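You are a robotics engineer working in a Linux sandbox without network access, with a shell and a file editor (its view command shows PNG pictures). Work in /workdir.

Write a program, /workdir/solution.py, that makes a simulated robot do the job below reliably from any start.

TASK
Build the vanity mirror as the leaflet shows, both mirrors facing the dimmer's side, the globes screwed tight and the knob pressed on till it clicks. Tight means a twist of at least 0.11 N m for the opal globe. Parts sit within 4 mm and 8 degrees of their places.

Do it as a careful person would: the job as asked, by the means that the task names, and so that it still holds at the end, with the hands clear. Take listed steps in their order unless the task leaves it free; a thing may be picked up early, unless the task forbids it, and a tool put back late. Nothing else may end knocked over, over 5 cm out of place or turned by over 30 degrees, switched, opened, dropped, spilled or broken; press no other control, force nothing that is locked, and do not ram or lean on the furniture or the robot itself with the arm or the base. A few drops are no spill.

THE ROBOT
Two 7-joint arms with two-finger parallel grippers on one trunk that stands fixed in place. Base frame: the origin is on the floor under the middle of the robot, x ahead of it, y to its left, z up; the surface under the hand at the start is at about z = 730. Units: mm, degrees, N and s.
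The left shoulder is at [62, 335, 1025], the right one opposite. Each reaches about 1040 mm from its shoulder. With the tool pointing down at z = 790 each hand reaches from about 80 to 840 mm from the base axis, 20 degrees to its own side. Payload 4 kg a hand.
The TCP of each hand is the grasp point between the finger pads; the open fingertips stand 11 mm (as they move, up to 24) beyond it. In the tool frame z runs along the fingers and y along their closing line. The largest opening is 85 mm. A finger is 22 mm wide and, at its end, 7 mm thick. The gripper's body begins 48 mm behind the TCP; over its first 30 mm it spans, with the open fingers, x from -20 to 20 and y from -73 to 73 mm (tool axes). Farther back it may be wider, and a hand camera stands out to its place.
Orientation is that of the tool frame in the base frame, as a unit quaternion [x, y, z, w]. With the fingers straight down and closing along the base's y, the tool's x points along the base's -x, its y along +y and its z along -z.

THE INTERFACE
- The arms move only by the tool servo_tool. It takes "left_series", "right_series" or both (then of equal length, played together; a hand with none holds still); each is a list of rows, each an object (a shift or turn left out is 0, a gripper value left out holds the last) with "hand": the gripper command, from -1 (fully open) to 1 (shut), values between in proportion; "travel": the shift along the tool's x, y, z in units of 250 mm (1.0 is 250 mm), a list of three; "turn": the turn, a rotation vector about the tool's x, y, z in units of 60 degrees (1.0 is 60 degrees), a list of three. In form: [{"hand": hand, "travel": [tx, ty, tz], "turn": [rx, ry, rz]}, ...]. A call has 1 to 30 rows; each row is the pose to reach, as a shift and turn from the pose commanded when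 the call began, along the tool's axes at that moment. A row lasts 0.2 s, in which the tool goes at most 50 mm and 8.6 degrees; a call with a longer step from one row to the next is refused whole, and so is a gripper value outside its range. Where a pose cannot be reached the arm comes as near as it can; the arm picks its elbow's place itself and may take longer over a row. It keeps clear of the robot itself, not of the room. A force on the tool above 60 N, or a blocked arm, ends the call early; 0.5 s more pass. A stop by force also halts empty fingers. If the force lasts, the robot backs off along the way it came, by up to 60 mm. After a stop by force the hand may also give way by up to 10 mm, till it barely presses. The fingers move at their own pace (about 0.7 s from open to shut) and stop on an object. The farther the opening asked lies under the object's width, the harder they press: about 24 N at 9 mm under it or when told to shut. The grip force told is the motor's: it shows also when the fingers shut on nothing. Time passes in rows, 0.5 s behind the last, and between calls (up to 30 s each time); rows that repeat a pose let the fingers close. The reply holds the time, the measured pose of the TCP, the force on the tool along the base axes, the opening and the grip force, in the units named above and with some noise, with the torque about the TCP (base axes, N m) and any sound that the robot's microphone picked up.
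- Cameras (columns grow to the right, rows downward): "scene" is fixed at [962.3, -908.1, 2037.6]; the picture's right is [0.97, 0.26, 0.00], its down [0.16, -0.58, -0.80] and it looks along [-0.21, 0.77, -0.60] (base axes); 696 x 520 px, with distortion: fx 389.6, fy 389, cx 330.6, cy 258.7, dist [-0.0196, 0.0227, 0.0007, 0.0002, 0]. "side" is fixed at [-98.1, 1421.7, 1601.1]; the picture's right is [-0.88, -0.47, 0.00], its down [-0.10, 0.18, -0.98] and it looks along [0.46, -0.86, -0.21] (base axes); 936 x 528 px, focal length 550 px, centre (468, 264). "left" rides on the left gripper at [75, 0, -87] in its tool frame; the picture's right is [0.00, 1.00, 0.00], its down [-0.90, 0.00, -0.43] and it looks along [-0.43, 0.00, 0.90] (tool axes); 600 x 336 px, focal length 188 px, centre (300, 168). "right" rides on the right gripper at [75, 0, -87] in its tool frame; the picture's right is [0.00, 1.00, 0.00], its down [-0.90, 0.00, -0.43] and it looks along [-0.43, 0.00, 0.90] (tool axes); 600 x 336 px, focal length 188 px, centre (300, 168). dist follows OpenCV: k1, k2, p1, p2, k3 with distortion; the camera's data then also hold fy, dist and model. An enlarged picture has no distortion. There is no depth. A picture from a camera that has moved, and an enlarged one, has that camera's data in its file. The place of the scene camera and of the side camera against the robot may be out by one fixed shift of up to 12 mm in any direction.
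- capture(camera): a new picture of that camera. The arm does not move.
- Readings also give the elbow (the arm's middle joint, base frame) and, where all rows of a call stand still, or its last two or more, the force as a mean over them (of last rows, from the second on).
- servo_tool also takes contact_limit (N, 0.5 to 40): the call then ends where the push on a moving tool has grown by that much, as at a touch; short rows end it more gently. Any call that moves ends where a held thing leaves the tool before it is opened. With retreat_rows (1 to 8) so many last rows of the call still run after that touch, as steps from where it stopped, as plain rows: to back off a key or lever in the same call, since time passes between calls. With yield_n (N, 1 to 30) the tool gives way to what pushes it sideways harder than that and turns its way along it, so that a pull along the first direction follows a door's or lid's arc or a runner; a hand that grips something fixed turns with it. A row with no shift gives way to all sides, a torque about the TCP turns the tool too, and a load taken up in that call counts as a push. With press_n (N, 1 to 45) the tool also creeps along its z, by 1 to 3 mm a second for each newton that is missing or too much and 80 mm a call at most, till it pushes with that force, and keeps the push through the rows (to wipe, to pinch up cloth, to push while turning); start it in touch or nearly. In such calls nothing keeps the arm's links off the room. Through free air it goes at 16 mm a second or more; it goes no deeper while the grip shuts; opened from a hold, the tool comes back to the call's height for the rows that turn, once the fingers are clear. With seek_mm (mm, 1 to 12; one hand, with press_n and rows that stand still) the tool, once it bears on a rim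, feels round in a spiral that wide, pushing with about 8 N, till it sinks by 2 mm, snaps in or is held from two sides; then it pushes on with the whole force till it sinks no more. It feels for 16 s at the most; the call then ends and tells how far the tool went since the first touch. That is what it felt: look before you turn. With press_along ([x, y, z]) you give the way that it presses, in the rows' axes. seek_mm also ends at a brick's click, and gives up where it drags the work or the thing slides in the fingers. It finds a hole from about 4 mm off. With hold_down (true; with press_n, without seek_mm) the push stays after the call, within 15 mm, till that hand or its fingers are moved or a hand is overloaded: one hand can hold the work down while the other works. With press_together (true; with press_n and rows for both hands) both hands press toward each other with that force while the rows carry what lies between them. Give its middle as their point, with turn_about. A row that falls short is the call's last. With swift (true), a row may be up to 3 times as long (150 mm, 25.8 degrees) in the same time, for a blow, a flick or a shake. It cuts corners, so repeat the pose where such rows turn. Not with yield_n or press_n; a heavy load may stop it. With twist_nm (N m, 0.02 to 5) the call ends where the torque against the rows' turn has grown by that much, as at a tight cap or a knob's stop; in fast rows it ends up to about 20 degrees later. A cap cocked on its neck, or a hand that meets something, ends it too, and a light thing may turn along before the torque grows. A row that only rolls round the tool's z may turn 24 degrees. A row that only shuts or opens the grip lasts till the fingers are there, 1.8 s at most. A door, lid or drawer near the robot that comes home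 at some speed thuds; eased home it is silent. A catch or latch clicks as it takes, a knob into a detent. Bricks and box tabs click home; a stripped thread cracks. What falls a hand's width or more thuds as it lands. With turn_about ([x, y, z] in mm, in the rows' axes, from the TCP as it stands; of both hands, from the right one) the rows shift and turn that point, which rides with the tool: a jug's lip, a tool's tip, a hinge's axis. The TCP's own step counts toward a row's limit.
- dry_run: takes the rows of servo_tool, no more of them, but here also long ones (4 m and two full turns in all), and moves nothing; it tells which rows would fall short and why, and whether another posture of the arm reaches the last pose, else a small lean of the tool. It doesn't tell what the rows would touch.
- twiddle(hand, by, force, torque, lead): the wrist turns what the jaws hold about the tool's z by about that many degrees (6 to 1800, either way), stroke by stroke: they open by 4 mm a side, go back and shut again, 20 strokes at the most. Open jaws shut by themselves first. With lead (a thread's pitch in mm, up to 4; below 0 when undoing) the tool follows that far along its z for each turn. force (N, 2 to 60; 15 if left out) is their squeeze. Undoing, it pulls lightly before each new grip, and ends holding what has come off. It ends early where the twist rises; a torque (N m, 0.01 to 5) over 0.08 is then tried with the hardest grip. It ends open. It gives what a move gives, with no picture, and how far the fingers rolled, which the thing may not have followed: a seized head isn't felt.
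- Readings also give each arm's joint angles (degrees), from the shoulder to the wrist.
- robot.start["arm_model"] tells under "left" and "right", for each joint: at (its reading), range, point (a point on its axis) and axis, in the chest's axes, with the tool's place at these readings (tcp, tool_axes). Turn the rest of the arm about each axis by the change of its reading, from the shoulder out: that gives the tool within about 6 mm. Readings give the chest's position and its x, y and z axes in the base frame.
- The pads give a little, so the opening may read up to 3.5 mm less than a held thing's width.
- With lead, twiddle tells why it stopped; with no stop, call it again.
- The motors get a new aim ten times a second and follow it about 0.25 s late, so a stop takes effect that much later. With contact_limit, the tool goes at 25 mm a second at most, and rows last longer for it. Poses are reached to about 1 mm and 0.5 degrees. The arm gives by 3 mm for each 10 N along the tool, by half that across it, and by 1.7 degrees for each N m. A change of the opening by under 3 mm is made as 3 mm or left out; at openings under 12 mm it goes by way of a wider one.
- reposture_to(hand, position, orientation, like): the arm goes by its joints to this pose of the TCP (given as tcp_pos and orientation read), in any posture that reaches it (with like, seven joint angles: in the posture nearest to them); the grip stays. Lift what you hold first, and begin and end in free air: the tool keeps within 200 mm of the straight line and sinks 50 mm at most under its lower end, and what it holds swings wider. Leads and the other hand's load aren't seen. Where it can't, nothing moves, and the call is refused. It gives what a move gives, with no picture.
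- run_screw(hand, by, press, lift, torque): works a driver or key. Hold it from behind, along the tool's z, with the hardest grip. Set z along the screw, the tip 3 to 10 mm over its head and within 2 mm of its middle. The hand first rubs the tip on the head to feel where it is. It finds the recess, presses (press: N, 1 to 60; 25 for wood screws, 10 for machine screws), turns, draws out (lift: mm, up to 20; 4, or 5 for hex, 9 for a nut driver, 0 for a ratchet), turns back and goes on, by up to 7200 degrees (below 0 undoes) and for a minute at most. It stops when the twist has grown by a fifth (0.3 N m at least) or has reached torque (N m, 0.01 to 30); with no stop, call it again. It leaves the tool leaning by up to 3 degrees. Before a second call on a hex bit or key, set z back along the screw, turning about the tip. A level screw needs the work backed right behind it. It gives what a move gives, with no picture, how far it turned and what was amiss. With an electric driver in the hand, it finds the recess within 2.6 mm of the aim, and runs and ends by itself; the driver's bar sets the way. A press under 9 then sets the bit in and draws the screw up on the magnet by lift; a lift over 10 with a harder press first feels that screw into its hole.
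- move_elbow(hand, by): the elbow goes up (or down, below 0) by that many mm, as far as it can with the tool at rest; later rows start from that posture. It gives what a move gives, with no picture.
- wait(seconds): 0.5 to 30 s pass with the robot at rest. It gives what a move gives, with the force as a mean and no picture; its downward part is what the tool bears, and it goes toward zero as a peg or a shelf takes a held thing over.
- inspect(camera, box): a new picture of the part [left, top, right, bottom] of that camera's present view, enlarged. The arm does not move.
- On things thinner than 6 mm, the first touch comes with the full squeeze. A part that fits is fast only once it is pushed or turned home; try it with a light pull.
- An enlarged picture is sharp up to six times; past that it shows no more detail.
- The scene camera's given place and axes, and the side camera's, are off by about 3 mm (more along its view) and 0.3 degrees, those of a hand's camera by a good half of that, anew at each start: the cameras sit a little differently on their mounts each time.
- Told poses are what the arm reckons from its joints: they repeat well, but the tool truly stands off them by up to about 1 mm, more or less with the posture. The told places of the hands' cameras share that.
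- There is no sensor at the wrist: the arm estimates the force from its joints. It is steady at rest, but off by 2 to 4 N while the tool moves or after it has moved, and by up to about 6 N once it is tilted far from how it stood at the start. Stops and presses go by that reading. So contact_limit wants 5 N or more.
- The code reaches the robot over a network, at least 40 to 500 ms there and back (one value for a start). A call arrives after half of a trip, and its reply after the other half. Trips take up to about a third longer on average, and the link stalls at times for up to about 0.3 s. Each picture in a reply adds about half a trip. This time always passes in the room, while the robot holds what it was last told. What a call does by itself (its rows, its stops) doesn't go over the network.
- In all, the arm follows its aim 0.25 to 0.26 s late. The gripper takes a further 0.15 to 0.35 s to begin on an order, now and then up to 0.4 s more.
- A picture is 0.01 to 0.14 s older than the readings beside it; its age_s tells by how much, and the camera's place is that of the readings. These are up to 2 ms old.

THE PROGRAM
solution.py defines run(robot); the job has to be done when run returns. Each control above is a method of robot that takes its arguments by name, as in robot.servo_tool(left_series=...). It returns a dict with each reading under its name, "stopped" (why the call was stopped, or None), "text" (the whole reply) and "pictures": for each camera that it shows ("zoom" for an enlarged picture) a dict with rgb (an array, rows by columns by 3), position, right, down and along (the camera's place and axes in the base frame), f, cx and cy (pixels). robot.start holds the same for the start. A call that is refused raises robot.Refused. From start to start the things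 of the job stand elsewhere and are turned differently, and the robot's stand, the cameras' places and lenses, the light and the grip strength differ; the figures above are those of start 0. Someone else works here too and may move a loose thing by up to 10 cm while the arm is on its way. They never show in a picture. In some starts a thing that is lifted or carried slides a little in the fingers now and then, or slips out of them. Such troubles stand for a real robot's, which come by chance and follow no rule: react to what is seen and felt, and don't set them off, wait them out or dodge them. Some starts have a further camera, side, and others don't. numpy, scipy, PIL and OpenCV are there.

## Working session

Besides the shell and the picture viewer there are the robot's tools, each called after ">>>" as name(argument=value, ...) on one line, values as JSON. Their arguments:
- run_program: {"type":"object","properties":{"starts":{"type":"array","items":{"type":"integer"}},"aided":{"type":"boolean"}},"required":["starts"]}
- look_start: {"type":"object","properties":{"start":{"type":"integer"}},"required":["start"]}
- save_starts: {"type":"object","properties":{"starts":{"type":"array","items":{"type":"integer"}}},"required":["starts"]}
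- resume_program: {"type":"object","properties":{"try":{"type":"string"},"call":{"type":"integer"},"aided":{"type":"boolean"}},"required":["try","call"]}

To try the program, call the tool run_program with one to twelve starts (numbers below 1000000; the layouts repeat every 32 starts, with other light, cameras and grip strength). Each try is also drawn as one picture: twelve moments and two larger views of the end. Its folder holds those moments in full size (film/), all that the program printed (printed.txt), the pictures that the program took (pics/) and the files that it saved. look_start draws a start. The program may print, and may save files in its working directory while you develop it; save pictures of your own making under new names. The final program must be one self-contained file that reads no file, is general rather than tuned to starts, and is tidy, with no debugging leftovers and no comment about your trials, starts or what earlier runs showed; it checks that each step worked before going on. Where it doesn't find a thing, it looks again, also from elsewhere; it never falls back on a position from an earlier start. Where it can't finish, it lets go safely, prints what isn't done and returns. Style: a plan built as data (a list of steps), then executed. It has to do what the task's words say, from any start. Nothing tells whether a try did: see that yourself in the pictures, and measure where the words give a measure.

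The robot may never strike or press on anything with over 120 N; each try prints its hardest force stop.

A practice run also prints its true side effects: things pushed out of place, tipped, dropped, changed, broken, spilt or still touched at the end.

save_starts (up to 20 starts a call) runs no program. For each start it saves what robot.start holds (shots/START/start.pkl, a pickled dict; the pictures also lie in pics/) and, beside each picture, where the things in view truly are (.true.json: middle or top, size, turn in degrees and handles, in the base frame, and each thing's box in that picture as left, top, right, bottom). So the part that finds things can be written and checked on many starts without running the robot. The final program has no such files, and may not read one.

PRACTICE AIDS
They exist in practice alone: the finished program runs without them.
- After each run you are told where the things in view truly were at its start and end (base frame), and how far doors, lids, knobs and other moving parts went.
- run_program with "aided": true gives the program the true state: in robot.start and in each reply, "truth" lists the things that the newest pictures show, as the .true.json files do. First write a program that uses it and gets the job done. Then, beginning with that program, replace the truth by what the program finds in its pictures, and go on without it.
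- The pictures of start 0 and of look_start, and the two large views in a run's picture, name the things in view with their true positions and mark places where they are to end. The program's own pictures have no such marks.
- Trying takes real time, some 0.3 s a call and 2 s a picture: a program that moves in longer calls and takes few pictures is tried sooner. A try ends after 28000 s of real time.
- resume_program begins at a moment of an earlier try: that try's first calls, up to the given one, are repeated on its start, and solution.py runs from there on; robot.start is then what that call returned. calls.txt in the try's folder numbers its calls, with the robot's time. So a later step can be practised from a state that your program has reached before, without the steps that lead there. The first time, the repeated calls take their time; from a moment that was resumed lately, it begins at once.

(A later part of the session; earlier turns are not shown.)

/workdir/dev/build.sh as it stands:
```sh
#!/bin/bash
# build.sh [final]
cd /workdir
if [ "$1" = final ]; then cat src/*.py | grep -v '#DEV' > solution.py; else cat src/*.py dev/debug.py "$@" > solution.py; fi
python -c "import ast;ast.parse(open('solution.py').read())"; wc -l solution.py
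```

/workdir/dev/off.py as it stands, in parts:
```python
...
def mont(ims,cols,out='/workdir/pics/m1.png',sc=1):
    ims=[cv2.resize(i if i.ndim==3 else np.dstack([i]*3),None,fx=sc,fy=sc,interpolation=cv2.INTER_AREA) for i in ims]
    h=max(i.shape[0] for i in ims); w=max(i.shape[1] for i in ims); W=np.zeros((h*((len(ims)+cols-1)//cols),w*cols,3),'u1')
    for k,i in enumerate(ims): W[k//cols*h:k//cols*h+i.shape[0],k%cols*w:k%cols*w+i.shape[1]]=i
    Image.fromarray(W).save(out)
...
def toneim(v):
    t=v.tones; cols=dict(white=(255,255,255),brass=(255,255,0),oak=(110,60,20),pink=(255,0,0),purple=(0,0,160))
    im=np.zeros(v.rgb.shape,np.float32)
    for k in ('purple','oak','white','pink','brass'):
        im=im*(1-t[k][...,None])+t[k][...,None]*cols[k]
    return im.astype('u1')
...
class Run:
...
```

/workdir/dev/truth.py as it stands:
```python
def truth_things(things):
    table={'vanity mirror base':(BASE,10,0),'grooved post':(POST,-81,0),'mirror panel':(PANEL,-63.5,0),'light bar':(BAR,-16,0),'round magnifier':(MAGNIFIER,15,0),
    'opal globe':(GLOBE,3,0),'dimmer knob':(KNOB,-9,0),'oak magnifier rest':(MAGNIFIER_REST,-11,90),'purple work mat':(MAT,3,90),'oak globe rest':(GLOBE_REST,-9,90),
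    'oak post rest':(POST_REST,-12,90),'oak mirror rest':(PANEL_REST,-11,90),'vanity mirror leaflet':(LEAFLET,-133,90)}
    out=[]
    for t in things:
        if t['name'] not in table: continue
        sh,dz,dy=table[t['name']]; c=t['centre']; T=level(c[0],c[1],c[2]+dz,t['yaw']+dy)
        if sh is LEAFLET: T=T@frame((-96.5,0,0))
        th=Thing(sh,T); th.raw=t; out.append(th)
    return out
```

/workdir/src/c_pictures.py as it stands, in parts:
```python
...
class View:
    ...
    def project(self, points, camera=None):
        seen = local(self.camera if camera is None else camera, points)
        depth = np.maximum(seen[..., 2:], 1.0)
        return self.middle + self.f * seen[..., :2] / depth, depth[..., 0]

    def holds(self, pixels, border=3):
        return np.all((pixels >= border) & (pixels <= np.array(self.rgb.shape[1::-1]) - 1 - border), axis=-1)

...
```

View /workdir/pics/m1.png

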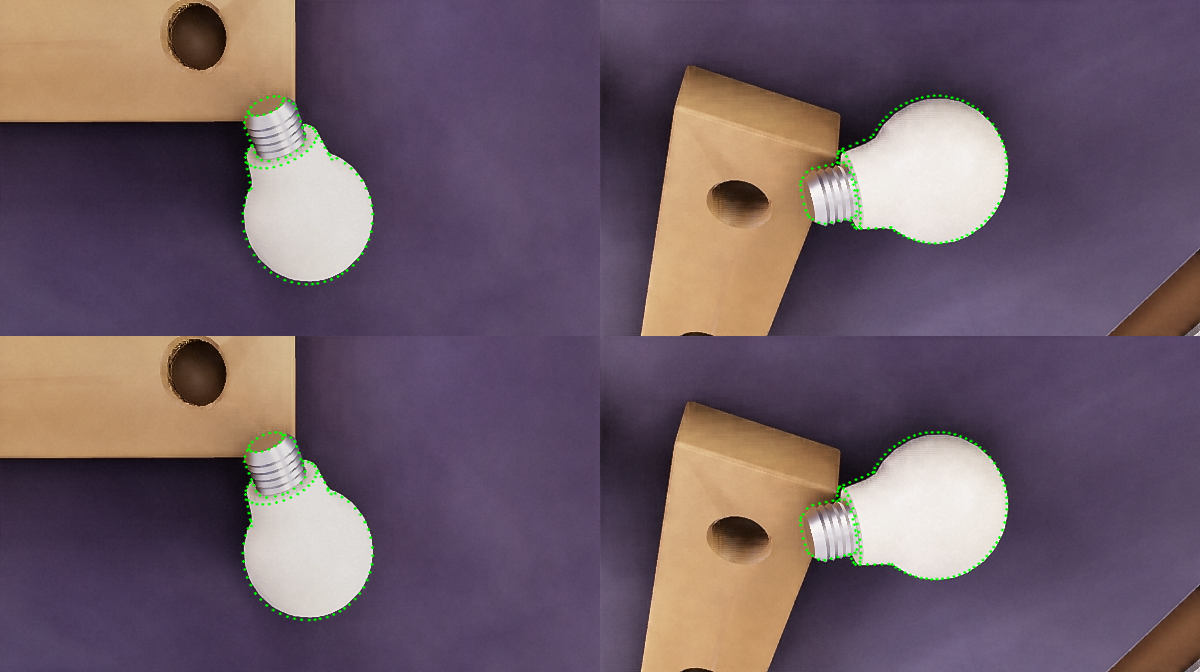

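```bash
cd /workdir; dev/build.sh; sed -n 45,80p dev/off.py | cut -c1-240; grep -n "def feel" -A14 src/e_arm.py
```

```text
2209 solution.py
SH={s.name:s for s in (BASE,POST,PANEL,BAR,GLOBE,MAGNIFIER,KNOB,MAT,LEAFLET,POST_REST,PANEL_REST,GLOBE_REST,MAGNIFIER_REST)}
class Run:
    def __init__(s,pat):
        s.dir=sorted(glob.glob(f'/workdir/runs/{pat}'))[-1]
        s.raw,s.fits=pickle.load(open(s.dir+'/data.pkl','rb')); s.arms={k:FakeArm(k) for k in('left','right','scene')}
        s.V=[mkview(d,s.arms) for d in s.raw]
        for v,d in zip(s.V,s.raw): v.truth=d['truth']
        for k,m in s.fits[-1]['mounts'].items(): s.arms[k].error=m
    def case(s,i,when='after'):
        F=s.fits[i]; d={}
        def th(e): return d.setdefault(e[2],Thing(SH[e[0]],e[1].copy()))
        groups=[[th(e) for e in g] for g in F[when]]; others=[th(e) for e in F['others']]
        return [s.V[k] for k in F['views']],[Freedom(g,*f) for g,f in zip(groups,F['free'])],others,F['reach']
    def show(s,i,sc=1):
        V,Fr,O,_=s.case(i); th=[t for f in Fr for t in f.things]
        return [overlay(v,th,O+[t for t in th if t not in O],sc) for v in V]
def crops(R,idx,rad=45,size=330):
    ims=[]
    for i in idx:
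        V,Fr,O,_=R.case(i); g=Fr[0].things[0]; th=[t for f in Fr for t in f.things]
        for v in V:
            im=overlay(v,[g],O+[t for t in th if t not in O],2)
            p,d=v.project(g.centre); c=((p+.5)*2).astype(int); r=int(rad*v.f/d*2)
            im=cv2.copyMakeBorder(im,r+600,r+600,r+600,r+600,0); c=c+600
            ims.append(cv2.resize(im[c[1]:c[1]+2*r,c[0]:c[0]+2*r],(size,size),interpolation=cv2.INTER_AREA))
    return ims
202:    def feel(self, goal, limit=6.0, step=2.5):
203-        """Moves in a line until the tool is there or touches something; tells whether it touched."""
204-        poses = self.line(goal, step)
205-        return any(self.send(poses[first:first + 30], contact_limit=limit)["stopped"]
206-                   for first in range(0, len(poses), 30))
207-
208-    def press_down(self, force, rows=8, **options):
209-        return self.send([self.aim] * rows, press_n=force, press_along=(-Z @ self.aim[:3, :3]).tolist(), **options)
210-
211-    def twiddle(self, by, **options):
212-        reply = self.link.call("twiddle", hand=self.side, by=by, **options)
213-        self.asked = self.opening
214-        self.forget_aim()
215-        return reply
216-
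```

>>> run_program(starts=[28,60], aided=true)

```text
start 28: the program ran to its end; ended at 1331 s after 551 calls; force stops 0; side effects: none; picture: runs/042_start28/film.png
truly, at the start (base frame, mm): vanity mirror base middle [370.0, 59.0, 756.0], turned 23.0 degrees; grooved post middle [306.0, 311.0, 822.0], turned -90.0 degrees; grooved post middle [306.0, 241.0, 822.0], turned -180.0 degrees; mirror panel middle [461.0, 327.0, 804.0], turned -90.0 degrees; light bar middle [489.0, -302.0, 752.0], turned -81.0 degrees; round magnifier middle [556.0, -348.0, 777.0], turned -78.0 degrees; opal globe middle [243.0, -196.0, 750.0], turned -110.0 degrees; opal globe middle [247.0, -76.0, 750.0], turned 107.0 degrees; opal globe middle [454.0, -111.0, 756.0], turned 16.0 degrees; opal globe middle [356.0, -136.0, 750.0], turned -122.0 degrees; dimmer knob middle [345.0, -346.0, 745.0], turned -71.0 degrees; oak globe rest middle [416.0, -243.0, 745.0], turned -90.0 degrees; oak magnifier rest middle [307.0, -274.0, 747.0], turned -90.0 degrees; purple work mat middle [391.0, 46.0, 733.0], turned -90.0 degrees; vanity mirror leaflet middle [685.0, 20.0, 863.0], turned -89.0 degrees; oak post rest middle [306.0, 276.0, 748.0], turned -90.0 degrees
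truly, at the end (base frame, mm): vanity mirror base middle [370.0, 60.0, 756.0], turned 23.0 degrees; grooved post middle [454.0, 118.0, 825.0], turned -158.0 degrees; grooved post middle [269.0, 41.0, 825.0], turned 22.0 degrees; mirror panel middle [362.0, 80.0, 829.0], turned 23.0 degrees; light bar middle [361.0, 80.0, 910.0], turned -157.0 degrees; round magnifier middle [330.0, 11.0, 791.0], turned 23.0 degrees; opal globe middle [329.0, 66.0, 941.0], turned 59.0 degrees; opal globe middle [394.0, 93.0, 941.0], turned 77.0 degrees; opal globe middle [265.0, 39.0, 941.0], turned 59.0 degrees; opal globe middle [458.0, 120.0, 941.0], turned 76.0 degrees; dimmer knob middle [432.0, 53.0, 775.0], turned -150.0 degrees
The vanity mirror is built.
real 699 cpu 154 views 232 rss 435

start 60: the program ran to its end; ended at 443 s after 215 calls; force stops 0; side effects: none; picture: runs/042_start60/film.png
truly, at the start (base frame, mm): vanity mirror base middle [370.0, 59.0, 756.0], turned 23.0 degrees; grooved post middle [306.0, 311.0, 822.0], turned -90.0 degrees; grooved post middle [306.0, 241.0, 822.0], turned -180.0 degrees; mirror panel middle [461.0, 327.0, 804.0], turned -90.0 degrees; light bar middle [489.0, -302.0, 752.0], turned -81.0 degrees; round magnifier middle [556.0, -348.0, 777.0], turned -78.0 degrees; opal globe middle [243.0, -196.0, 750.0], turned -110.0 degrees; opal globe middle [247.0, -76.0, 750.0], turned 107.0 degrees; opal globe middle [454.0, -111.0, 756.0], turned 16.0 degrees; opal globe middle [356.0, -136.0, 750.0], turned -122.0 degrees; dimmer knob middle [345.0, -346.0, 745.0], turned -71.0 degrees; vanity mirror leaflet middle [685.0, 20.0, 863.0], turned -89.0 degrees; oak globe rest middle [416.0, -243.0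, 745.0], turned -90.0 degrees; purple work mat middle [391.0, 46.0, 733.0], turned -90.0 degrees; oak magnifier rest middle [307.0, -274.0, 747.0], turned -90.0 degrees; oak mirror rest middle [461.0, 327.0, 747.0], turned -90.0 degrees
truly, at the end (base frame, mm): vanity mirror base middle [370.0, 59.0, 756.0], turned 23.0 degrees; grooved post middle [306.0, 311.0, 822.0], turned -90.0 degrees; grooved post middle [306.0, 241.0, 822.0], turned -180.0 degrees; mirror panel middle [461.0, 327.0, 804.0], turned -90.0 degrees; light bar middle [489.0, -302.0, 752.0], turned -81.0 degrees; round magnifier middle [556.0, -348.0, 777.0], turned -78.0 degrees; opal globe middle [243.0, -196.0, 750.0], turned -110.0 degrees; opal globe middle [247.0, -76.0, 750.0], turned 107.0 degrees; opal globe middle [454.0, -111.0, 756.0], turned 16.0 degrees; opal globe middle [356.0, -136.0, 750.0], turned -122.0 degrees; dimmer knob middle [345.0, -346.0, 745.0], turned -71.0 degrees
Stopped: the globe was not found. Not done: measure the base; stand the first post in the base; stand the second post in the base; slide the mirror panel between the posts; lay the light bar on the posts; set globe 1 in its socket; screw globe 1 tight; set globe 2 in its socket; screw globe 2 tight; set globe 3 in its socket; screw globe 3 tight; set globe 4 in its socket; screw globe 4 tight; stand the magnifier in the base; set the knob on its shaft; press the knob on till it clicks; look the work over; take the hands away
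real 211 cpu 72 views 76 rss 636
```

```bash
cd /workdir; grep -n -v "fit#\|servo_tool\|move_elbow\|inspect" runs/042_start60/debug.txt | cut -c1-200 | head -50; grep -c 'fit#' runs/042_start60/debug.txt; sed -n 1,167p src/h_finding.py
```

```text
1:0 take_stock (call 0)
2:89     best#0+1 v8+3 leaflet s2383 e0.14 m0.50 q0.09 723.1,20.1,730.5 y179.4 t0.0 mv 2.3/1.7 
3:89     best#1+1 v8+3 leaflet s1769 e0.94 m0.50 q0.93 588.3,21.4,737.1 y1.1 t0.0 mv 7.7/1.2 
4:89     best#2+1 v8+3 leaflet s1798 e0.58 m0.50 q0.36 755.9,57.3,732.8 y-179.7 t0.0 mv 8.9/4.4 
5:89     best#3+1 v11+3 leaflet s1845 e0.51 m0.50 q0.42 588.9,108.6,731.6 y1.2 t0.0 mv 2.0/1.2 
6:89     best#4+1 v11+3 leaflet s1798 e0.65 m0.50 q0.41 756.1,241.3,731.5 y-179.4 t0.0 mv 5.8/1.7 
7:89     best#5+1 v11+3 leaflet s2032 e0.26 m0.50 q0.19 424.7,151.3,735.4 y-67.1 t0.0 mv 10.1/1.7 
8:89     best#6+1 v17+3 leaflet s1810 e0.61 m0.50 q0.38 756.8,311.9,728.3 y-179.4 t0.0 mv 6.1/1.7 
9:89     best#7+1 v17+3 leaflet s1957 e0.54 m0.50 q0.34 757.8,353.9,725.4 y-179.4 t0.0 mv 6.0/1.7 
10:89     find ['leaflet'] [('leaflet', '588.3,21.4,737.1 y1.1 t0.0', np.float64(1.35), '')]
11:89     best#8+2 v10+3 base s2081 e0.93 m0.70 q0.93 370.4,62.6,769.2 y22.8 t0.0 mv 3.5/1.2 T 0.4,3.6,3.7 y23 t0
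12:89     best#10+2 v17+2 base s1518 e0.12 m0.07 q0.08 688.1,716.9,767.7 y96.1 t0.0 mv 5.6/1.1 T 318.1,657.9,2.2 y23 t0
13:89     best#12+2 v11+3 base s2672 e0.19 m0.21 q0.14 464.9,18.8,768.5 y-70.8 t0.0 mv 4.6/177.6 T 94.9,-40.2,3.0 y23 t0
14:89     best#14+2 v8+3 base s3152 e0.41 m0.25 q0.32 527.6,-292.9,760.0 y99.0 t0.0 mv 7.6/1.8 T 157.6,-351.9,-5.5 y23 t0
15:89     best#16+2 v11+3 base s2264 e0.34 m0.13 q0.26 519.2,124.8,770.4 y-156.8 t0.0 mv 6.5/178.0 T 149.2,65.8,4.9 y23 t0
16:89     best#18+2 v5+3 base s1100 e0.08 m0.26 q0.05 883.1,-252.8,765.5 y-22.8 t0.0 mv 7.3/177.6 T 513.1,-311.8,-0.0 y23 t0
17:89     best#20+2 v8+3 base s3132 e0.45 m0.28 q0.34 451.9,-305.0,758.6 y-81.0 t0.0 mv 7.4/178.2 T 81.9,-364.0,-6.9 y23 t0
18:89     best#22+2 v9+3 base s2357 e0.35 m0.04 q0.27 272.4,102.2,768.8 y-67.3 t0.0 mv 7.3/178.9 T -97.6,43.2,3.3 y23 t0
19:89     best#24+1 v8+3 light bar s4046 e0.86 m0.75 q0.81 489.2,-299.1,737.7 y99.0 t0.6 mv 2.5/1.7 T 0.0,2.9,1.7 y-81 t0
20:89     best#25+1 v8+3 light bar s4024 e0.61 m0.62 q0.52 478.6,-230.0,736.3 y99.0 t0.7 mv 3.1/1.2 T -10.6,72.0,0.3 y-81 t0
21:89     best#26+1 v8+3 light bar s3643 e0.61 m0.63 q0.52 500.3,-368.2,736.8 y99.0 t0.6 mv 0.8/1.7 T 11.1,-66.2,0.8 y-81 t0
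22:89     best#27+1 v8+3 light bar s4008 e0.41 m0.04 q0.32 483.9,-265.6,737.9 y99.1 t0.9 mv 4.1/1.3 T -5.3,36.3,1.9 y-81 t0
23:89     best#28+1 v8+3 light bar s3563 e0.38 m0.42 q0.30 468.0,-160.6,737.2 y99.2 t0.6 mv 1.6/1.0 T -21.2,141.3,1.2 y-81 t0
24:89     best#29+1 v8+3 light bar s3409 e0.34 m0.11 q0.25 474.6,-202.9,740.5 y99.1 t0.5 mv 4.7/1.1 T -14.5,99.0,4.5 y-81 t0
25:89     best#30+1 v5+3 light bar s3671 e0.46 m0.45 q0.36 510.4,-437.7,735.5 y99.0 t0.5 mv 4.7/3.5 T 21.3,-135.8,-0.5 y-81 t0
26:89     best#31+1 v5+3 light bar s3843 e0.32 m0.03 q0.24 506.0,-407.3,734.2 y99.1 t1.6 mv 3.5/3.8 T 16.6,-105.5,-1.8 y-81 t0
27:89     best#32+2 v17+3 mirror panel s2706 e0.79 m0.84 q0.69 461.9,326.4,740.2 y-89.6 t0.2 mv 2.0/179.6 T 0.6,-0.6,-0.3 y-90 t0
28:89     best#34+2 v17+3 mirror panel s1884 e0.48 m0.50 q0.36 464.4,360.9,740.0 y90.5 t1.3 mv 4.7/2.1 T 2.0,33.7,-0.5 y-90 t0
29:89     best#36+2 v14+3 mirror panel s1761 e0.52 m0.50 q0.39 465.5,291.8,738.4 y90.4 t1.3 mv 3.0/1.4 T 3.0,-35.4,-2.1 y-90 t0
30:89     best#38+2 v17+3 mirror panel s1854 e0.39 m0.50 q0.28 464.1,392.1,740.4 y90.4 t1.3 mv 7.8/2.2 T 1.6,65.3,-0.1 y-90 t0
31:89     best#40+2 v14+3 mirror panel s1773 e0.34 m0.50 q0.24 460.4,241.6,742.4 y89.2 t1.7 mv 2.9/2.2 T -0.6,-83.5,1.9 y-90 t0
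32:89     best#42+2 v17+3 mirror panel s1408 e0.30 m0.50 q0.20 534.2,364.8,743.1 y143.5 t0.5 mv 5.3/1.0 T 73.4,38.2,2.6 y-90 t0
33:89     best#44+2 v14+3 mirror panel s1078 e0.28 m0.50 q0.19 370.2,246.0,744.7 y-7.8 t4.6 mv 5.5/179.5 T -93.8,-76.8,4.0 y-90 t0
34:89     best#46+2 v14+3 mirror panel s1078 e0.28 m0.50 q0.19 370.3,246.1,744.7 y172.2 t4.7 mv 7.9/5.3 T -93.8,-76.8,4.0 y-90 t0
35:89     find ['base', 'light bar', 'mirror panel'] [('base', '370.4,62.6,769.2 y22.8 t0.0', np.float64(1.55), 'T 0.4,3.6,3.7 y23 t0'), ('light bar', '489.2,-299.1,737.7 y99.0 t0.6', np.float64(1.41)
36:89     best#48+1 v13+3 post rest s1224 e0.86 m0.50 q0.79 306.1,276.0,736.6 y0.4 t0.0 mv 1.6/0.4 T 0.1,-0.0,1.1 y-90 t0
37:89     best#49+1 v7+3 post rest s921 e0.43 m0.50 q0.34 405.6,-171.0,739.2 y0.3 t0.0 mv 4.1/0.3 T 99.6,-447.0,3.7 y-90 t0
38:89     best#50+1 v7+3 post rest s1070 e0.44 m0.50 q0.36 405.4,-307.1,737.4 y0.3 t0.0 mv 2.1/0.3 T 99.4,-583.1,1.9 y-90 t0
39:89     best#51+1 v7+3 post rest s1238 e0.32 m0.50 q0.23 311.8,-301.3,734.5 y0.3 t0.0 mv 3.5/7.2 T 5.8,-577.3,-1.0 y-90 t0
40:89     best#52+1 v7+3 post rest s922 e0.31 m0.50 q0.24 405.7,-206.7,738.9 y0.2 t0.0 mv 4.1/0.2 T 99.7,-482.7,3.4 y-90 t0
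41:89     best#53+1 v7+3 post rest s1061 e0.39 m0.50 q0.32 405.1,-275.0,738.3 y0.4 t0.0 mv 4.0/0.4 T 99.1,-551.0,2.8 y-90 t0
42:89     best#54+1 v7+3 post rest s1295 e0.33 m0.50 q0.24 302.0,-241.3,734.5 y0.6 t0.0 mv 5.0/0.6 T -4.0,-517.3,-1.0 y-90 t0
43:89     best#55+1 v7+3 post rest s1335 e0.37 m0.50 q0.28 342.8,-271.1,734.1 y90.2 t0.0 mv 7.5/0.2 T 36.8,-547.1,-1.4 y-90 t0
44:89     best#56+1 v7+3 globe rest s2285 e0.90 m0.86 q0.87 417.6,-240.1,737.6 y0.3 t0.0 mv 2.4/0.3 
45:89     best#57+1 v5+3 globe rest s2232 e0.38 m0.08 q0.33 416.8,-343.1,735.6 y0.4 t0.0 mv 3.0/2.6 
46:89     best#58+1 v7+3 globe rest s2251 e0.32 m0.07 q0.26 416.6,-138.9,736.6 y0.4 t0.0 mv 4.1/2.6 
47:89     best#59+1 v7+3 globe rest s2393 e0.17 m0.10 q0.12 311.7,-262.5,733.0 y96.3 t0.0 mv 3.1/4.0 
48:89     best#60+1 v5+3 globe rest s2879 e0.12 m0.09 q0.08 311.6,-341.3,738.9 y102.9 t0.0 mv 3.0/0.4 
49:89     best#61+1 v7+3 globe rest s2783 e0.12 m0.20 q0.08 353.7,-226.8,734.2 y130.6 t0.0 mv 9.4/0.8 
50:89     best#62+1 v5+3 globe rest s2047 e0.26 m0.07 q0.19 310.5,-370.6,737.4 y179.8 t0.0 mv 5.6/2.7 
13

# ---------------------------------------------------------------- finding things

@dataclass
class Lie:
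    """A way in which a thing can stand or lie.

    It has a turn from upright, a height of its origin, a yaw after which it looks the same, and maybe a rest that holds it.
    """
    turn: tuple
    height: float
    period: float
    rest: Shape = None

    def pose(self, x, y, floor, yaw):
        return level(x, y, floor + self.height, yaw) @ frame(axes=rotation(self.turn))


UP = (0, 0, 0)
USUAL_LIES = {BASE: [Lie(UP, 30, 180)], LEAFLET: [Lie(UP, TABLE_Z - MAT_Z, 360)], BAR: [Lie(UP, 0, 180)],
              POST: [Lie(UP, 5, 90, POST_REST)], PANEL: [Lie(UP, 5, 180, PANEL_REST)],
              POST_REST: [Lie(UP, 0, 180)], GLOBE_REST: [Lie(UP, 0, 180)], MAGNIFIER_REST: [Lie(UP, 0, 180)],
              GLOBE: [Lie((0, 70.5, 0), 18, 360), Lie(UP, 41.5, 0, GLOBE_REST)],
              MAGNIFIER: [Lie(UP, 56, 180), Lie((92, 0, 0), 6.8, 360), Lie(UP, 62, 180, MAGNIFIER_REST)],
              KNOB: [Lie(UP, 0, 0)]}
OTHER_LIES = {BAR: [Lie((90, 0, 0), 17, 360)], POST: [Lie(UP, 0, 90), Lie((90, 0, 0), 10, 360)],
              PANEL: [Lie((90, 0, 0), 3, 180)], KNOB: [Lie((0, 90, 0), 13, 180)]}
LOOKALIKES = {BASE: (0, 180), PANEL: (0, 180), MAGNIFIER: (0, 180), POST: (0, 90, 180, 270)}
ALL_LIES = {shape: lies + OTHER_LIES.get(shape, []) for shape, lies in USUAL_LIES.items()}
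SECOND_GUESSES = {GLOBE: (14, range(0, 360, 45)), MAGNIFIER: (24, (0, 22, -22, 180)), KNOB: (10, (0,))}
WORK_AREA, AHEAD = np.array([(120.0, -620.0), (900.0, 720.0)]), np.array([(250.0, -420.0), (950.0, 480.0)])


def lookalikes(shape, *poses):
    """The poses, each followed by those in which the shape has the same outline; no post stands on its peg."""
    turns = [level(0, 0, 0, yaw) for yaw in LOOKALIKES.get(shape, (0,))]
    if shape in (KNOB, POST):
        turns += [frame(2 * shape.solids[0].centre, rotation(Y * 180)) @ turn for turn in turns]
    return [pose @ turn for pose in poses for turn in turns if shape is not POST or (pose @ turn)[2, 2] > -0.7]


class Chart:
    """Views laid over each other: how much each spot over the table looks like each material."""

    LOW, PITCH, SIZE = np.array([-40.0, -800.0, 733.0]), np.array([3.0, 3.0, 6.0]), (390, 560, 30)

    def __init__(self, views):
        self.views = views
        names = list(views[0].tones)
        self.tones = {name: np.zeros((self.SIZE[2], *self.SIZE[:2]), np.uint8) for name in names + ["unseen"]}
        sources = [self.weighted(view) for view in views]
        for k in range(self.SIZE[2]):
            sums = np.zeros((*self.SIZE[:2], len(names) + 1), np.float32)
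            for eye, lens, layers in sources:
                corner = self.LOW + k * self.PITCH * Z - eye
                if corner[2] < -60:
                    sums += cv2.warpPerspective(layers, lens @ np.column_stack([self.PITCH * Y, self.PITCH * X, corner]),
                                                self.SIZE[1::-1], flags=cv2.INTER_LINEAR | cv2.WARP_INVERSE_MAP)
            scale = 255 / (sums[..., -1] + 1e-4)
            for index, name in enumerate(names):
                self.tones[name][k] = np.clip(scale * sums[..., index] + 0.5, 0, 255)
            self.tones["unseen"][k] = scale * 1e-4

    @staticmethod
    def weighted(view):
        """A view's eye and lens, and its tones weighted by how steeply it looks down; the weight is the last layer."""
        camera = view.camera
        lens = np.array([(view.f, 0, view.middle[0]), (0, view.f, view.middle[1]), (0, 0, 1)]) @ camera[:3, :3].T
        rows, columns = np.indices(view.rgb.shape[:2])
        steep = -unit(np.dstack([columns, rows, np.ones(rows.shape)]) @ inv(lens).T)[..., 2]
        weight = np.maximum(steep, 0) ** 8 * ~view.cover(view.screens, 3)
        layers = np.dstack([tone * weight for tone in view.tones.values()] + [weight]).astype(np.float32)
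        return camera[:3, 3], lens, cv2.GaussianBlur(layers, (0, 0), 0.8 * view.f / norm(camera[2, 3] - MAT_Z))

    def mat(self):
        """The mat, laid where it covers the most purple."""
        purple, size = self.tones["purple"][0] / np.float32(255), np.ptp(MAT.box, axis=0)[:2] / self.PITCH[:2]
        places = []
        for yaw in range(-90, 90, 2):
            turn = cv2.getRotationMatrix2D(np.array(purple.shape[::-1]) / 2, yaw, 1.0)
            turn[:, 2] += 100
            share = cv2.blur(cv2.warpAffine(purple, turn, np.array(purple.shape[::-1]) + 200), size[::-1].astype(int))
            _, most, _, spot = cv2.minMaxLoc(share)
            places.append((most, -yaw, *(cv2.invertAffineTransform(turn) @ (*spot, 1))[::-1]))
        most, yaw, *spot = max(places)
        if most < 0.25:
            raise Trouble("the mat was not found")
        return Thing(MAT, level(*(self.LOW[:2] + self.PITCH[:2] * spot), MAT_Z, yaw))

    @staticmethod
    def probes(shape, lie):
        """Points just inside the thing, by material, and upright pairs of points just outside it."""
        pose = lie.pose(0, 0, 0, 0)
        solids = [solid for solid in shape.solids if solid.tone]
        footprint = carried(pose, np.vstack([solid.corners for solid in solids]))[:, :2].astype(np.float32)
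        margin = np.clip(0.17 * min(cv2.minAreaRect(footprint)[1]), 3.5, 9.0)
        inner = []
        for solid in solids:
            ends = solid.ends[solid.sharp] if solid.sharp.sum() > 5 else solid.ends
            lengths = np.cumsum(norm(ends[:, 1] - ends[:, 0], axis=1))
            marks = np.interp(np.linspace(0, lengths[-1], 60 if solid is solids[0] else 10, endpoint=False),
                              [0, *lengths], np.arange(len(ends) + 1))
            edge, share = marks.astype(int), (marks % 1)[:, None]
            offsets = ends[edge, 0] * (1 - share) + ends[edge, 1] * share - solid.centre
            half = np.abs(solid.corners - solid.centre).max(axis=0)
            points = carried(pose, solid.centre + offsets * np.maximum(1 - min(margin, 5) / half, 0))
            inner += [(solid.tone, point) for point in points if point[2] < 170]
        outline = cv2.convexHull((footprint[:, None] + ring(margin + 1, 0, count=12)[:, :2]).reshape(-1, 2).astype(np.float32))[:, 0]
        outline = np.vstack([outline, outline[:1]])
        lengths = np.cumsum([0, *norm(np.diff(outline, axis=0), axis=1)])
        marks = np.linspace(0, lengths[-1], 24, endpoint=False)
        heights = carried(pose, solids[0].corners)[:, 2]
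        outer = [[(np.interp(mark, lengths, outline[:, 0]), np.interp(mark, lengths, outline[:, 1]), z)
                  for z in (heights.min(), min(heights.max(), 170))] for mark in marks]
        return inner, np.array(outer), margin, norm(footprint, axis=1).max()

    def guesses(self, shape, lie, floor, area):
        """The likeliest places for a thing in an area (low and high corner), with their scores."""
        inner, outer, margin, radius = self.probes(LEAFLET_FOOT if shape is LEAFLET else shape, lie)
        outer = outer[outer[:, 0, 0] < LEAFLET_FOOT.box[1, 0]] if shape is LEAFLET else outer
        stride = int(max(1, margin // 3))
        border = int((radius + margin) / self.PITCH[0]) + 3
        low, high = np.clip((np.array(area) - self.LOW[:2]) / self.PITCH[:2], border, np.array(self.SIZE[:2]) - border).astype(int)
        if np.any(high <= low):
            return []

        def seen(tone, point):
            i, j, k = np.round((point + Z * (floor - self.LOW[2])) / self.PITCH).astype(int)
            plane = self.tones[tone][min(max(k, 0), self.SIZE[2] - 1)]
            return plane[low[0] + i:high[0] + i:stride, low[1] + j:high[1] + j:stride] * np.float32(1 / 255)

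        yaws = np.linspace(0, lie.period, int(lie.period / np.degrees(margin / radius)) + 1, endpoint=False)
        scores, tone = [], shape.solids[0].tone
        for turn in (rotation(Z * yaw) for yaw in yaws):
            scores.append(sum(seen(name, turn @ point) for name, point in inner) / len(inner)
                          - sum(np.minimum(seen(tone, turn @ a), seen(tone, turn @ b)) + seen("unseen", turn @ a)
                                for a, b in outer) / len(outer))
        best, score = np.argmax(scores, axis=0), np.max(scores, axis=0)
        peaks = np.argwhere((score > 0.2) & (score >= cv2.dilate(score, np.ones((7, 7)))))
        return [(score[i, j], lie.pose(*(self.LOW[:2] + (low + np.array([i, j]) * stride) * self.PITCH[:2]), floor, yaws[best[i, j]]))
                for i, j in peaks]

    def candidates(self, world, shape, lies, area, floor):
        """The best guesses that are still free, each fitted to the edges in the pictures and rated."""
        guesses = [(score, pose) for lie in lies for score, pose in self.guesses(shape, lie, floor, area)
                   if not world.all(lie.rest) or world.has_under(lie.rest, pose[:3, 3])]
        guesses.sort(key=lambda guess: -guess[0])
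        free = ((score, Thing(shape, pose)) for score, pose in guesses if not world.takes_up(Thing(shape, pose)))
        count, turns = SECOND_GUESSES.get(shape, (8, LOOKALIKES.get(shape, (0,))))
        for score, thing in itertools.islice(free, count):
            views = [view for view in self.views if view.holds(view.project(thing.centre * (1, 1, 0) + MAT_Z * Z)[0], -30)]
            views = sorted(views, key=lambda view: angle(view.camera[:3, 3] - thing.centre, Z))[:3]
            centre = thing.centre
            result = best_fit(views, thing, [motion(np.array([0, 0, 0, 0, 0, turn]), np.eye(3), centre) @ thing.pose for turn in turns],
                              lambda: standing([thing], 6, 2.5, 2.0 if shape in HANDLING else LEVEL), world.things, 7)
            yield result.merit + 0.3 * score - 0.03 * max(abs(thing.centre[2] - centre[2] + 3) - 6, 0), thing

    def find(self, world, shapes, lies, area=WORK_AREA, floor=MAT_Z):
        """Adds missing things of these shapes to the world, the best rated first, and returns them."""
        rated = [entry for shape in shapes if world.missing(shape) for entry in self.candidates(world, shape, lies[shape], area, floor)]
        found = []
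        for rating, thing in sorted(rated, key=lambda entry: -entry[0]):
            thing.rating = rating #DEV
            if rating > (1.1 if thing.shape is LEAFLET else 0.8) and world.missing(thing.shape) and not world.takes_up(thing):
                world.things.append(thing)
                found.append(thing)
        return found
```

```bash
cd /workdir; grep -n " globe s\|examine\|locate\|search\|calibrate" runs/042_start60/debug.txt | cut -c1-150 | awk 'NR>14' | head -48
```

```text
116:163     fit#278 v3+15 globe s1244 e0.86 m0.78 q0.85 360.8,-129.0,753.6 y56.0 t68.7 mv 4.1/1.5 T 0.9,0.7,0.6 y-122 t71
117:163     fit#279 v3+15 globe s15 e0.99 m0.61 q0.29 842.7,-189.1,754.7 y17.2 t70.7 mv 0.6/0.9 T 381.5,-80.5,-4.0 y16 t110
118:163 examine (call 80) globe
120:175     best#280+20 v26+1 globe s114 e0.00 m0.50 q0.00 842.7,-189.1,754.7 y-120.0 t70.0 mv 0.0/138.6 T 392.5,-71.5,-4.1 y16 t110
121:177     best#300+1 v26+2 globe s229 e0.00 m0.50 q0.00 842.7,-189.1,754.7 y-120.0 t70.0 mv 0.0/0.0 T 392.5,-71.5,-4.1 y16 t110
122:177     best#301+19 v26+2 globe s229 e0.00 m0.50 q0.00 842.7,-189.1,754.7 y-120.0 t70.0 mv 0.0/0.0 T 392.5,-71.5,-4.1 y16 t110
123:177     best#320+6 v26+2 globe s229 e0.00 m0.50 q0.00 842.7,-189.1,754.7 y-120.0 t70.0 mv 0.0/0.0 T 392.5,-71.5,-4.1 y16 t110
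124:177     best#326+1 v26+2 globe s229 e0.00 m0.50 q0.00 842.7,-189.1,754.7 y-120.0 t70.0 mv 0.0/0.0 T 392.5,-71.5,-4.1 y16 t110
125:177     best#327+2 v26+2 globe s230 e0.00 m0.50 q0.00 842.7,-189.1,748.0 y-120.0 t70.5 mv 0.0/0.0 T 392.5,-71.5,-10.7 y16 t110
126:177 search (call 86) globe
127:200     best#329+8 v29+1 globe s0 e0.00 m0.00 q0.00 773.0,322.0,754.0 y-96.9 t70.5 mv 0.0/0.0 T 319.9,440.5,-4.7 y16 t110
128:200     best#337+8 v29+1 globe s0 e0.00 m0.00 q0.00 791.0,280.0,754.0 y180.0 t70.5 mv 0.0/0.0 T 344.6,391.0,-4.7 y16 t110
129:200     best#345+8 v29+1 globe s0 e0.00 m0.00 q0.00 821.0,238.0,754.0 y-110.8 t70.5 mv 0.0/0.0 T 369.7,356.1,-4.7 y16 t110
130:200     best#353+8 v29+1 globe s0 e0.00 m0.00 q0.00 749.0,280.0,754.0 y0.0 t70.5 mv 0.0/0.0 T 287.4,391.0,-4.7 y16 t110
131:200     best#361+8 v29+1 globe s0 e0.00 m0.00 q0.00 725.0,244.0,754.0 y-96.9 t70.5 mv 0.0/0.0 T 271.9,362.5,-4.7 y16 t110
132:200     best#369+8 v29+1 globe s0 e0.00 m0.00 q0.00 875.0,142.0,754.0 y-124.6 t70.5 mv 0.0/0.0 T 425.3,259.2,-4.7 y16 t110
133:200     best#377+8 v29+1 globe s0 e0.00 m0.00 q0.00 857.0,184.0,754.0 y-110.8 t70.5 mv 0.0/0.0 T 405.7,302.1,-4.7 y16 t110
134:200     best#385+8 v29+2 globe s38 e0.08 m0.50 q0.04 881.9,-41.2,754.3 y-106.9 t70.5 mv 7.6/45.5 T 430.1,77.0,-4.4 y16 t110
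135:200     best#393+8 v29+1 globe s0 e0.00 m0.00 q0.00 803.0,154.0,754.0 y69.2 t70.5 mv 0.0/0.0 T 346.3,257.9,-4.7 y16 t110
136:200     best#401+8 v29+2 globe s36 e0.12 m0.50 q0.05 885.4,74.5,753.3 y27.5 t70.5 mv 11.3/179.8 T 424.7,182.0,-5.4 y16 t110
137:200     best#409+8 v29+2 globe s43 e0.02 m0.50 q0.01 890.5,28.9,754.2 y27.5 t70.5 mv 17.0/179.8 T 429.8,136.4,-4.5 y16 t110
138:200     best#417+8 v29+2 globe s0 e0.00 m0.00 q0.00 833.0,-62.0,754.0 y180.0 t70.5 mv 0.0/0.0 T 386.6,49.0,-4.7 y16 t110
139:200     best#425+8 v29+2 globe s0 e0.00 m0.00 q0.00 809.0,-74.0,754.0 y180.0 t70.5 mv 0.0/0.0 T 362.6,37.0,-4.7 y16 t110
140:200     best#433+8 v29+2 globe s0 e0.00 m0.00 q0.00 803.0,-32.0,754.0 y27.7 t70.5 mv 0.0/0.0 T 342.3,75.5,-4.7 y16 t110
142:200     best#441+8 v29+1 globe s0 e0.00 m0.00 q0.00 761.0,274.0,783.9 y-110.8 t70.5 mv 0.0/0.0 T 309.7,392.1,25.2 y16 t110
143:200     best#449+8 v29+1 globe s0 e0.00 m0.00 q0.00 779.0,244.0,783.9 y83.1 t70.5 mv 0.0/0.0 T 324.1,347.5,25.2 y16 t110
144:200     best#457+8 v29+1 globe s119 e0.47 m0.72 q0.36 610.6,-188.4,783.7 y-126.0 t71.0 mv 6.5/54.8 T 160.9,-71.2,25.1 y16 t110
145:200     best#465+8 v29+1 globe s0 e0.00 m0.00 q0.00 803.0,196.0,783.9 y-166.2 t70.5 mv 0.0/0.0 T 356.4,308.8,25.2 y16 t110
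146:200     best#473+8 v29+1 globe s183 e0.36 m0.59 q0.30 606.6,14.5,783.7 y65.3 t70.8 mv 2.2/4.1 T 149.4,118.6,25.1 y16 t110
147:200     best#481+8 v29+1 globe s0 e0.00 m0.00 q0.00 839.0,142.0,783.9 y-110.8 t70.5 mv 0.0/0.0 T 387.7,260.1,25.2 y16 t110
148:200     best#489+8 v29+1 globe s0 e0.00 m0.00 q0.00 857.0,112.0,783.9 y-124.6 t70.5 mv 0.0/0.0 T 407.3,229.2,25.2 y16 t110
149:200     best#497+8 v29+1 globe s0 e0.00 m0.00 q0.00 791.0,130.0,783.9 y83.1 t70.5 mv 0.0/0.0 T 336.1,233.5,25.2 y16 t110
150:200     best#505+8 v29+2 globe s21 e0.08 m0.50 q0.02 860.8,60.4,783.9 y-107.4 t70.5 mv 5.3/44.9 T 409.1,178.6,25.2 y16 t110
151:200     best#513+8 v29+2 globe s39 e0.08 m0.50 q0.04 863.7,-57.2,783.9 y-90.2 t70.5 mv 9.9/89.8 T 409.8,61.4,25.2 y16 t110
152:200     best#521+8 v29+1 globe s0 e0.00 m0.00 q0.00 785.0,100.0,783.9 y-110.8 t70.5 mv 0.0/0.0 T 333.7,218.1,25.2 y16 t110
153:200     best#529+8 v29+1 globe s153 e0.29 m0.39 q0.24 606.9,-87.5,784.3 y71.3 t70.6 mv 4.9/43.1 T 150.4,16.3,25.6 y16 t110
154:200     best#537+8 v29+2 globe s22 e0.00 m0.50 q0.00 861.5,6.3,783.9 y-107.3 t70.5 mv 5.8/45.0 T 409.7,124.5,25.2 y16 t110
155:200     best#545+8 v29+2 globe s0 e0.00 m0.00 q0.00 821.0,-74.0,783.9 y152.3 t70.5 mv 0.0/0.0 T 373.7,33.5,25.2 y16 t110
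157:200 examine (call 94) globe
159:209     best#553+20 v30+1 globe s94 e0.44 m0.62 q0.33 621.5,-182.2,782.7 y178.9 t70.0 mv 12.6/55.8 T 175.0,-71.4,23.9 y16 t110
160:214     best#573+1 v30+2 globe s187 e0.29 m0.29 q0.22 621.0,-175.6,779.2 y162.8 t70.8 mv 7.5/20.0 T 174.0,-67.4,20.6 y16 t110
161:214     best#574+20 v30+2 globe s137 e0.31 m0.50 q0.24 621.7,-175.3,782.9 y-175.4 t69.2 mv 3.7/23.7 T 175.2,-64.0,24.1 y16 t110
162:214     best#594+6 v30+2 globe s168 e0.31 m0.55 q0.23 622.2,-176.3,784.4 y173.3 t49.3 mv 1.8/25.5 T 174.0,-67.0,23.1 y16 t110
163:214     best#600+1 v30+2 globe s233 e0.23 m0.17 q0.16 622.4,-182.4,784.3 y177.8 t48.8 mv 6.1/6.7 T 174.4,-72.2,23.0 y16 t110
164:214     best#601+2 v30+2 globe s115 e0.26 m0.34 q0.16 623.6,-181.7,747.9 y171.1 t70.5 mv 2.2/7.8 T 177.1,-71.8,-10.7 y16 t110
165:225     best#603+8 v33+1 globe s115 e0.55 m0.55 q0.47 687.1,-612.3,755.6 y72.0 t70.6 mv 8.1/177.0 T 230.8,-508.5,-3.1 y16 t110
166:225     best#611+8 v32+1 globe s0 e0.00 m0.00 q0.00 653.0,280.0,754.0 y-152.3 t70.5 mv 0.0/0.0 T 205.7,394.5,-4.7 y16 t110
167:225     best#619+8 v33+2 globe s6 e0.00 m0.22 q0.00 833.0,112.0,754.0 y166.2 t70.5 mv 0.0/0.0 T 386.4,221.2,-4.7 y16 t110
```

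```bash
cd /workdir; export PYTHONPATH=$PYTHONPATH:/workdir/dev; grep -n " globe s" runs/042_start60/debug.txt | cut -c1-130 | head -14; cat > dev/t_g60.py <<'E'
from off import *
R=Run('042_start60')
print(len(R.V),[(i,v.tag) for i,v in enumerate(R.V)][:20])
V=R.V[3:18]
pt=np.array([461.9,-109.4,754.8])
ims=[]
for i,v in enumerate(V):
    p,d=v.project(pt)
    if v.holds(p[None])[0]:
        c=p.astype(int); r=int(70*v.f/d); im=cv2.copyMakeBorder(np.hstack([v.rgb]),r,r,r,r,0)[c[1]:c[1]+2*r,c[0]:c[0]+2*r]
        t=cv2.copyMakeBorder(toneim(v),r,r,r,r,0)[c[1]:c[1]+2*r,c[0]:c[0]+2*r]
        ims+=[cv2.resize(im,(200,200)),cv2.resize(t,(200,200))]
mont(ims,8)
E
python dev/t_g60.py
```

```text
63:89     best#80+8 v7+3 globe s487 e0.86 m0.82 q0.85 360.8,-126.0,756.4 y55.3 t69.6 mv 3.6/12.4 T 0.7,3.7,3.6 y-122 t71
64:89     best#88+8 v6+3 globe s364 e0.87 m0.83 q0.86 249.4,-80.6,754.7 y-70.0 t70.3 mv 1.8/11.2 T 0.1,2.6,2.0 y107 t71
65:89     best#96+8 v8+3 globe s470 e0.74 m0.47 q0.70 461.3,-105.4,756.6 y14.7 t70.2 mv 2.9/0.5 T -0.1,3.7,-2.2 y16 t110
66:89     best#104+8 v6+3 globe s439 e0.89 m0.85 q0.88 245.4,-186.8,754.8 y70.7 t69.6 mv 1.5/13.0 T -0.2,2.2,2.0 y-110 t71
67:89     best#112+8 v17+3 globe s165 e0.39 m0.42 q0.33 588.3,695.1,754.4 y-105.0 t70.5 mv 1.7/32.7 T 136.4,813.4,-4.3 y16 t110
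68:89     best#120+8 v5+3 globe s67 e0.79 m0.85 q0.79 842.6,-189.6,754.7 y16.6 t70.7 mv 15.7/120.8 T 381.4,-80.9,-4.0 y16 t110
69:89     best#128+8 v17+2 globe s139 e0.19 m0.50 q0.13 726.2,715.8,755.2 y-142.0 t70.4 mv 6.2/45.1 T 278.2,831.4,-3.5 y16 t110
70:89     best#136+8 v17+3 globe s216 e0.42 m0.50 q0.32 650.1,698.2,755.1 y67.8 t69.8 mv 10.1/57.5 T 193.2,802.3,-3.7 y16 t110
71:89     best#144+8 v8+3 globe s191 e0.47 m0.36 q0.41 602.6,-44.2,753.3 y-64.4 t70.4 mv 16.8/46.4 T 145.3,73.6,-5.4 y16 t110
72:89     best#152+8 v8+3 globe s180 e0.19 m0.22 q0.12 733.0,-238.1,753.4 y-160.9 t70.3 mv 2.9/88.2 T 286.1,-124.6,-5.3 y16 t110
73:89     best#160+8 v17+3 globe s286 e0.22 m0.32 q0.14 716.5,267.8,756.2 y141.2 t71.2 mv 15.7/135.9 T 268.4,374.0,-2.4 y16 t110
114:163     fit#276 v3+15 globe s1097 e0.87 m0.79 q0.85 246.3,-188.9,752.8 y69.7 t69.7 mv 3.0/0.5 T 0.6,0.0,-0.0 y-110 t71
115:163     fit#277 v3+15 globe s781 e0.90 m0.83 q0.88 250.1,-83.3,753.4 y-70.8 t70.3 mv 3.0/0.6 T 0.9,-0.0,0.7 y107 t71
116:163     fit#278 v3+15 globe s1244 e0.86 m0.78 q0.85 360.8,-129.0,753.6 y56.0 t68.7 mv 4.1/1.5 T 0.9,0.7,0.6 y-122 t71
76 [(0, None), (1, None), (2, None), (3, None), (4, None), (5, None), (6, None), (7, None), (8, None), (9, None), (10, None), (11, None), (12, None), (13, None), (14, None), (15, None), (16, None), (17, None), (18, None), (19, None)]
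```

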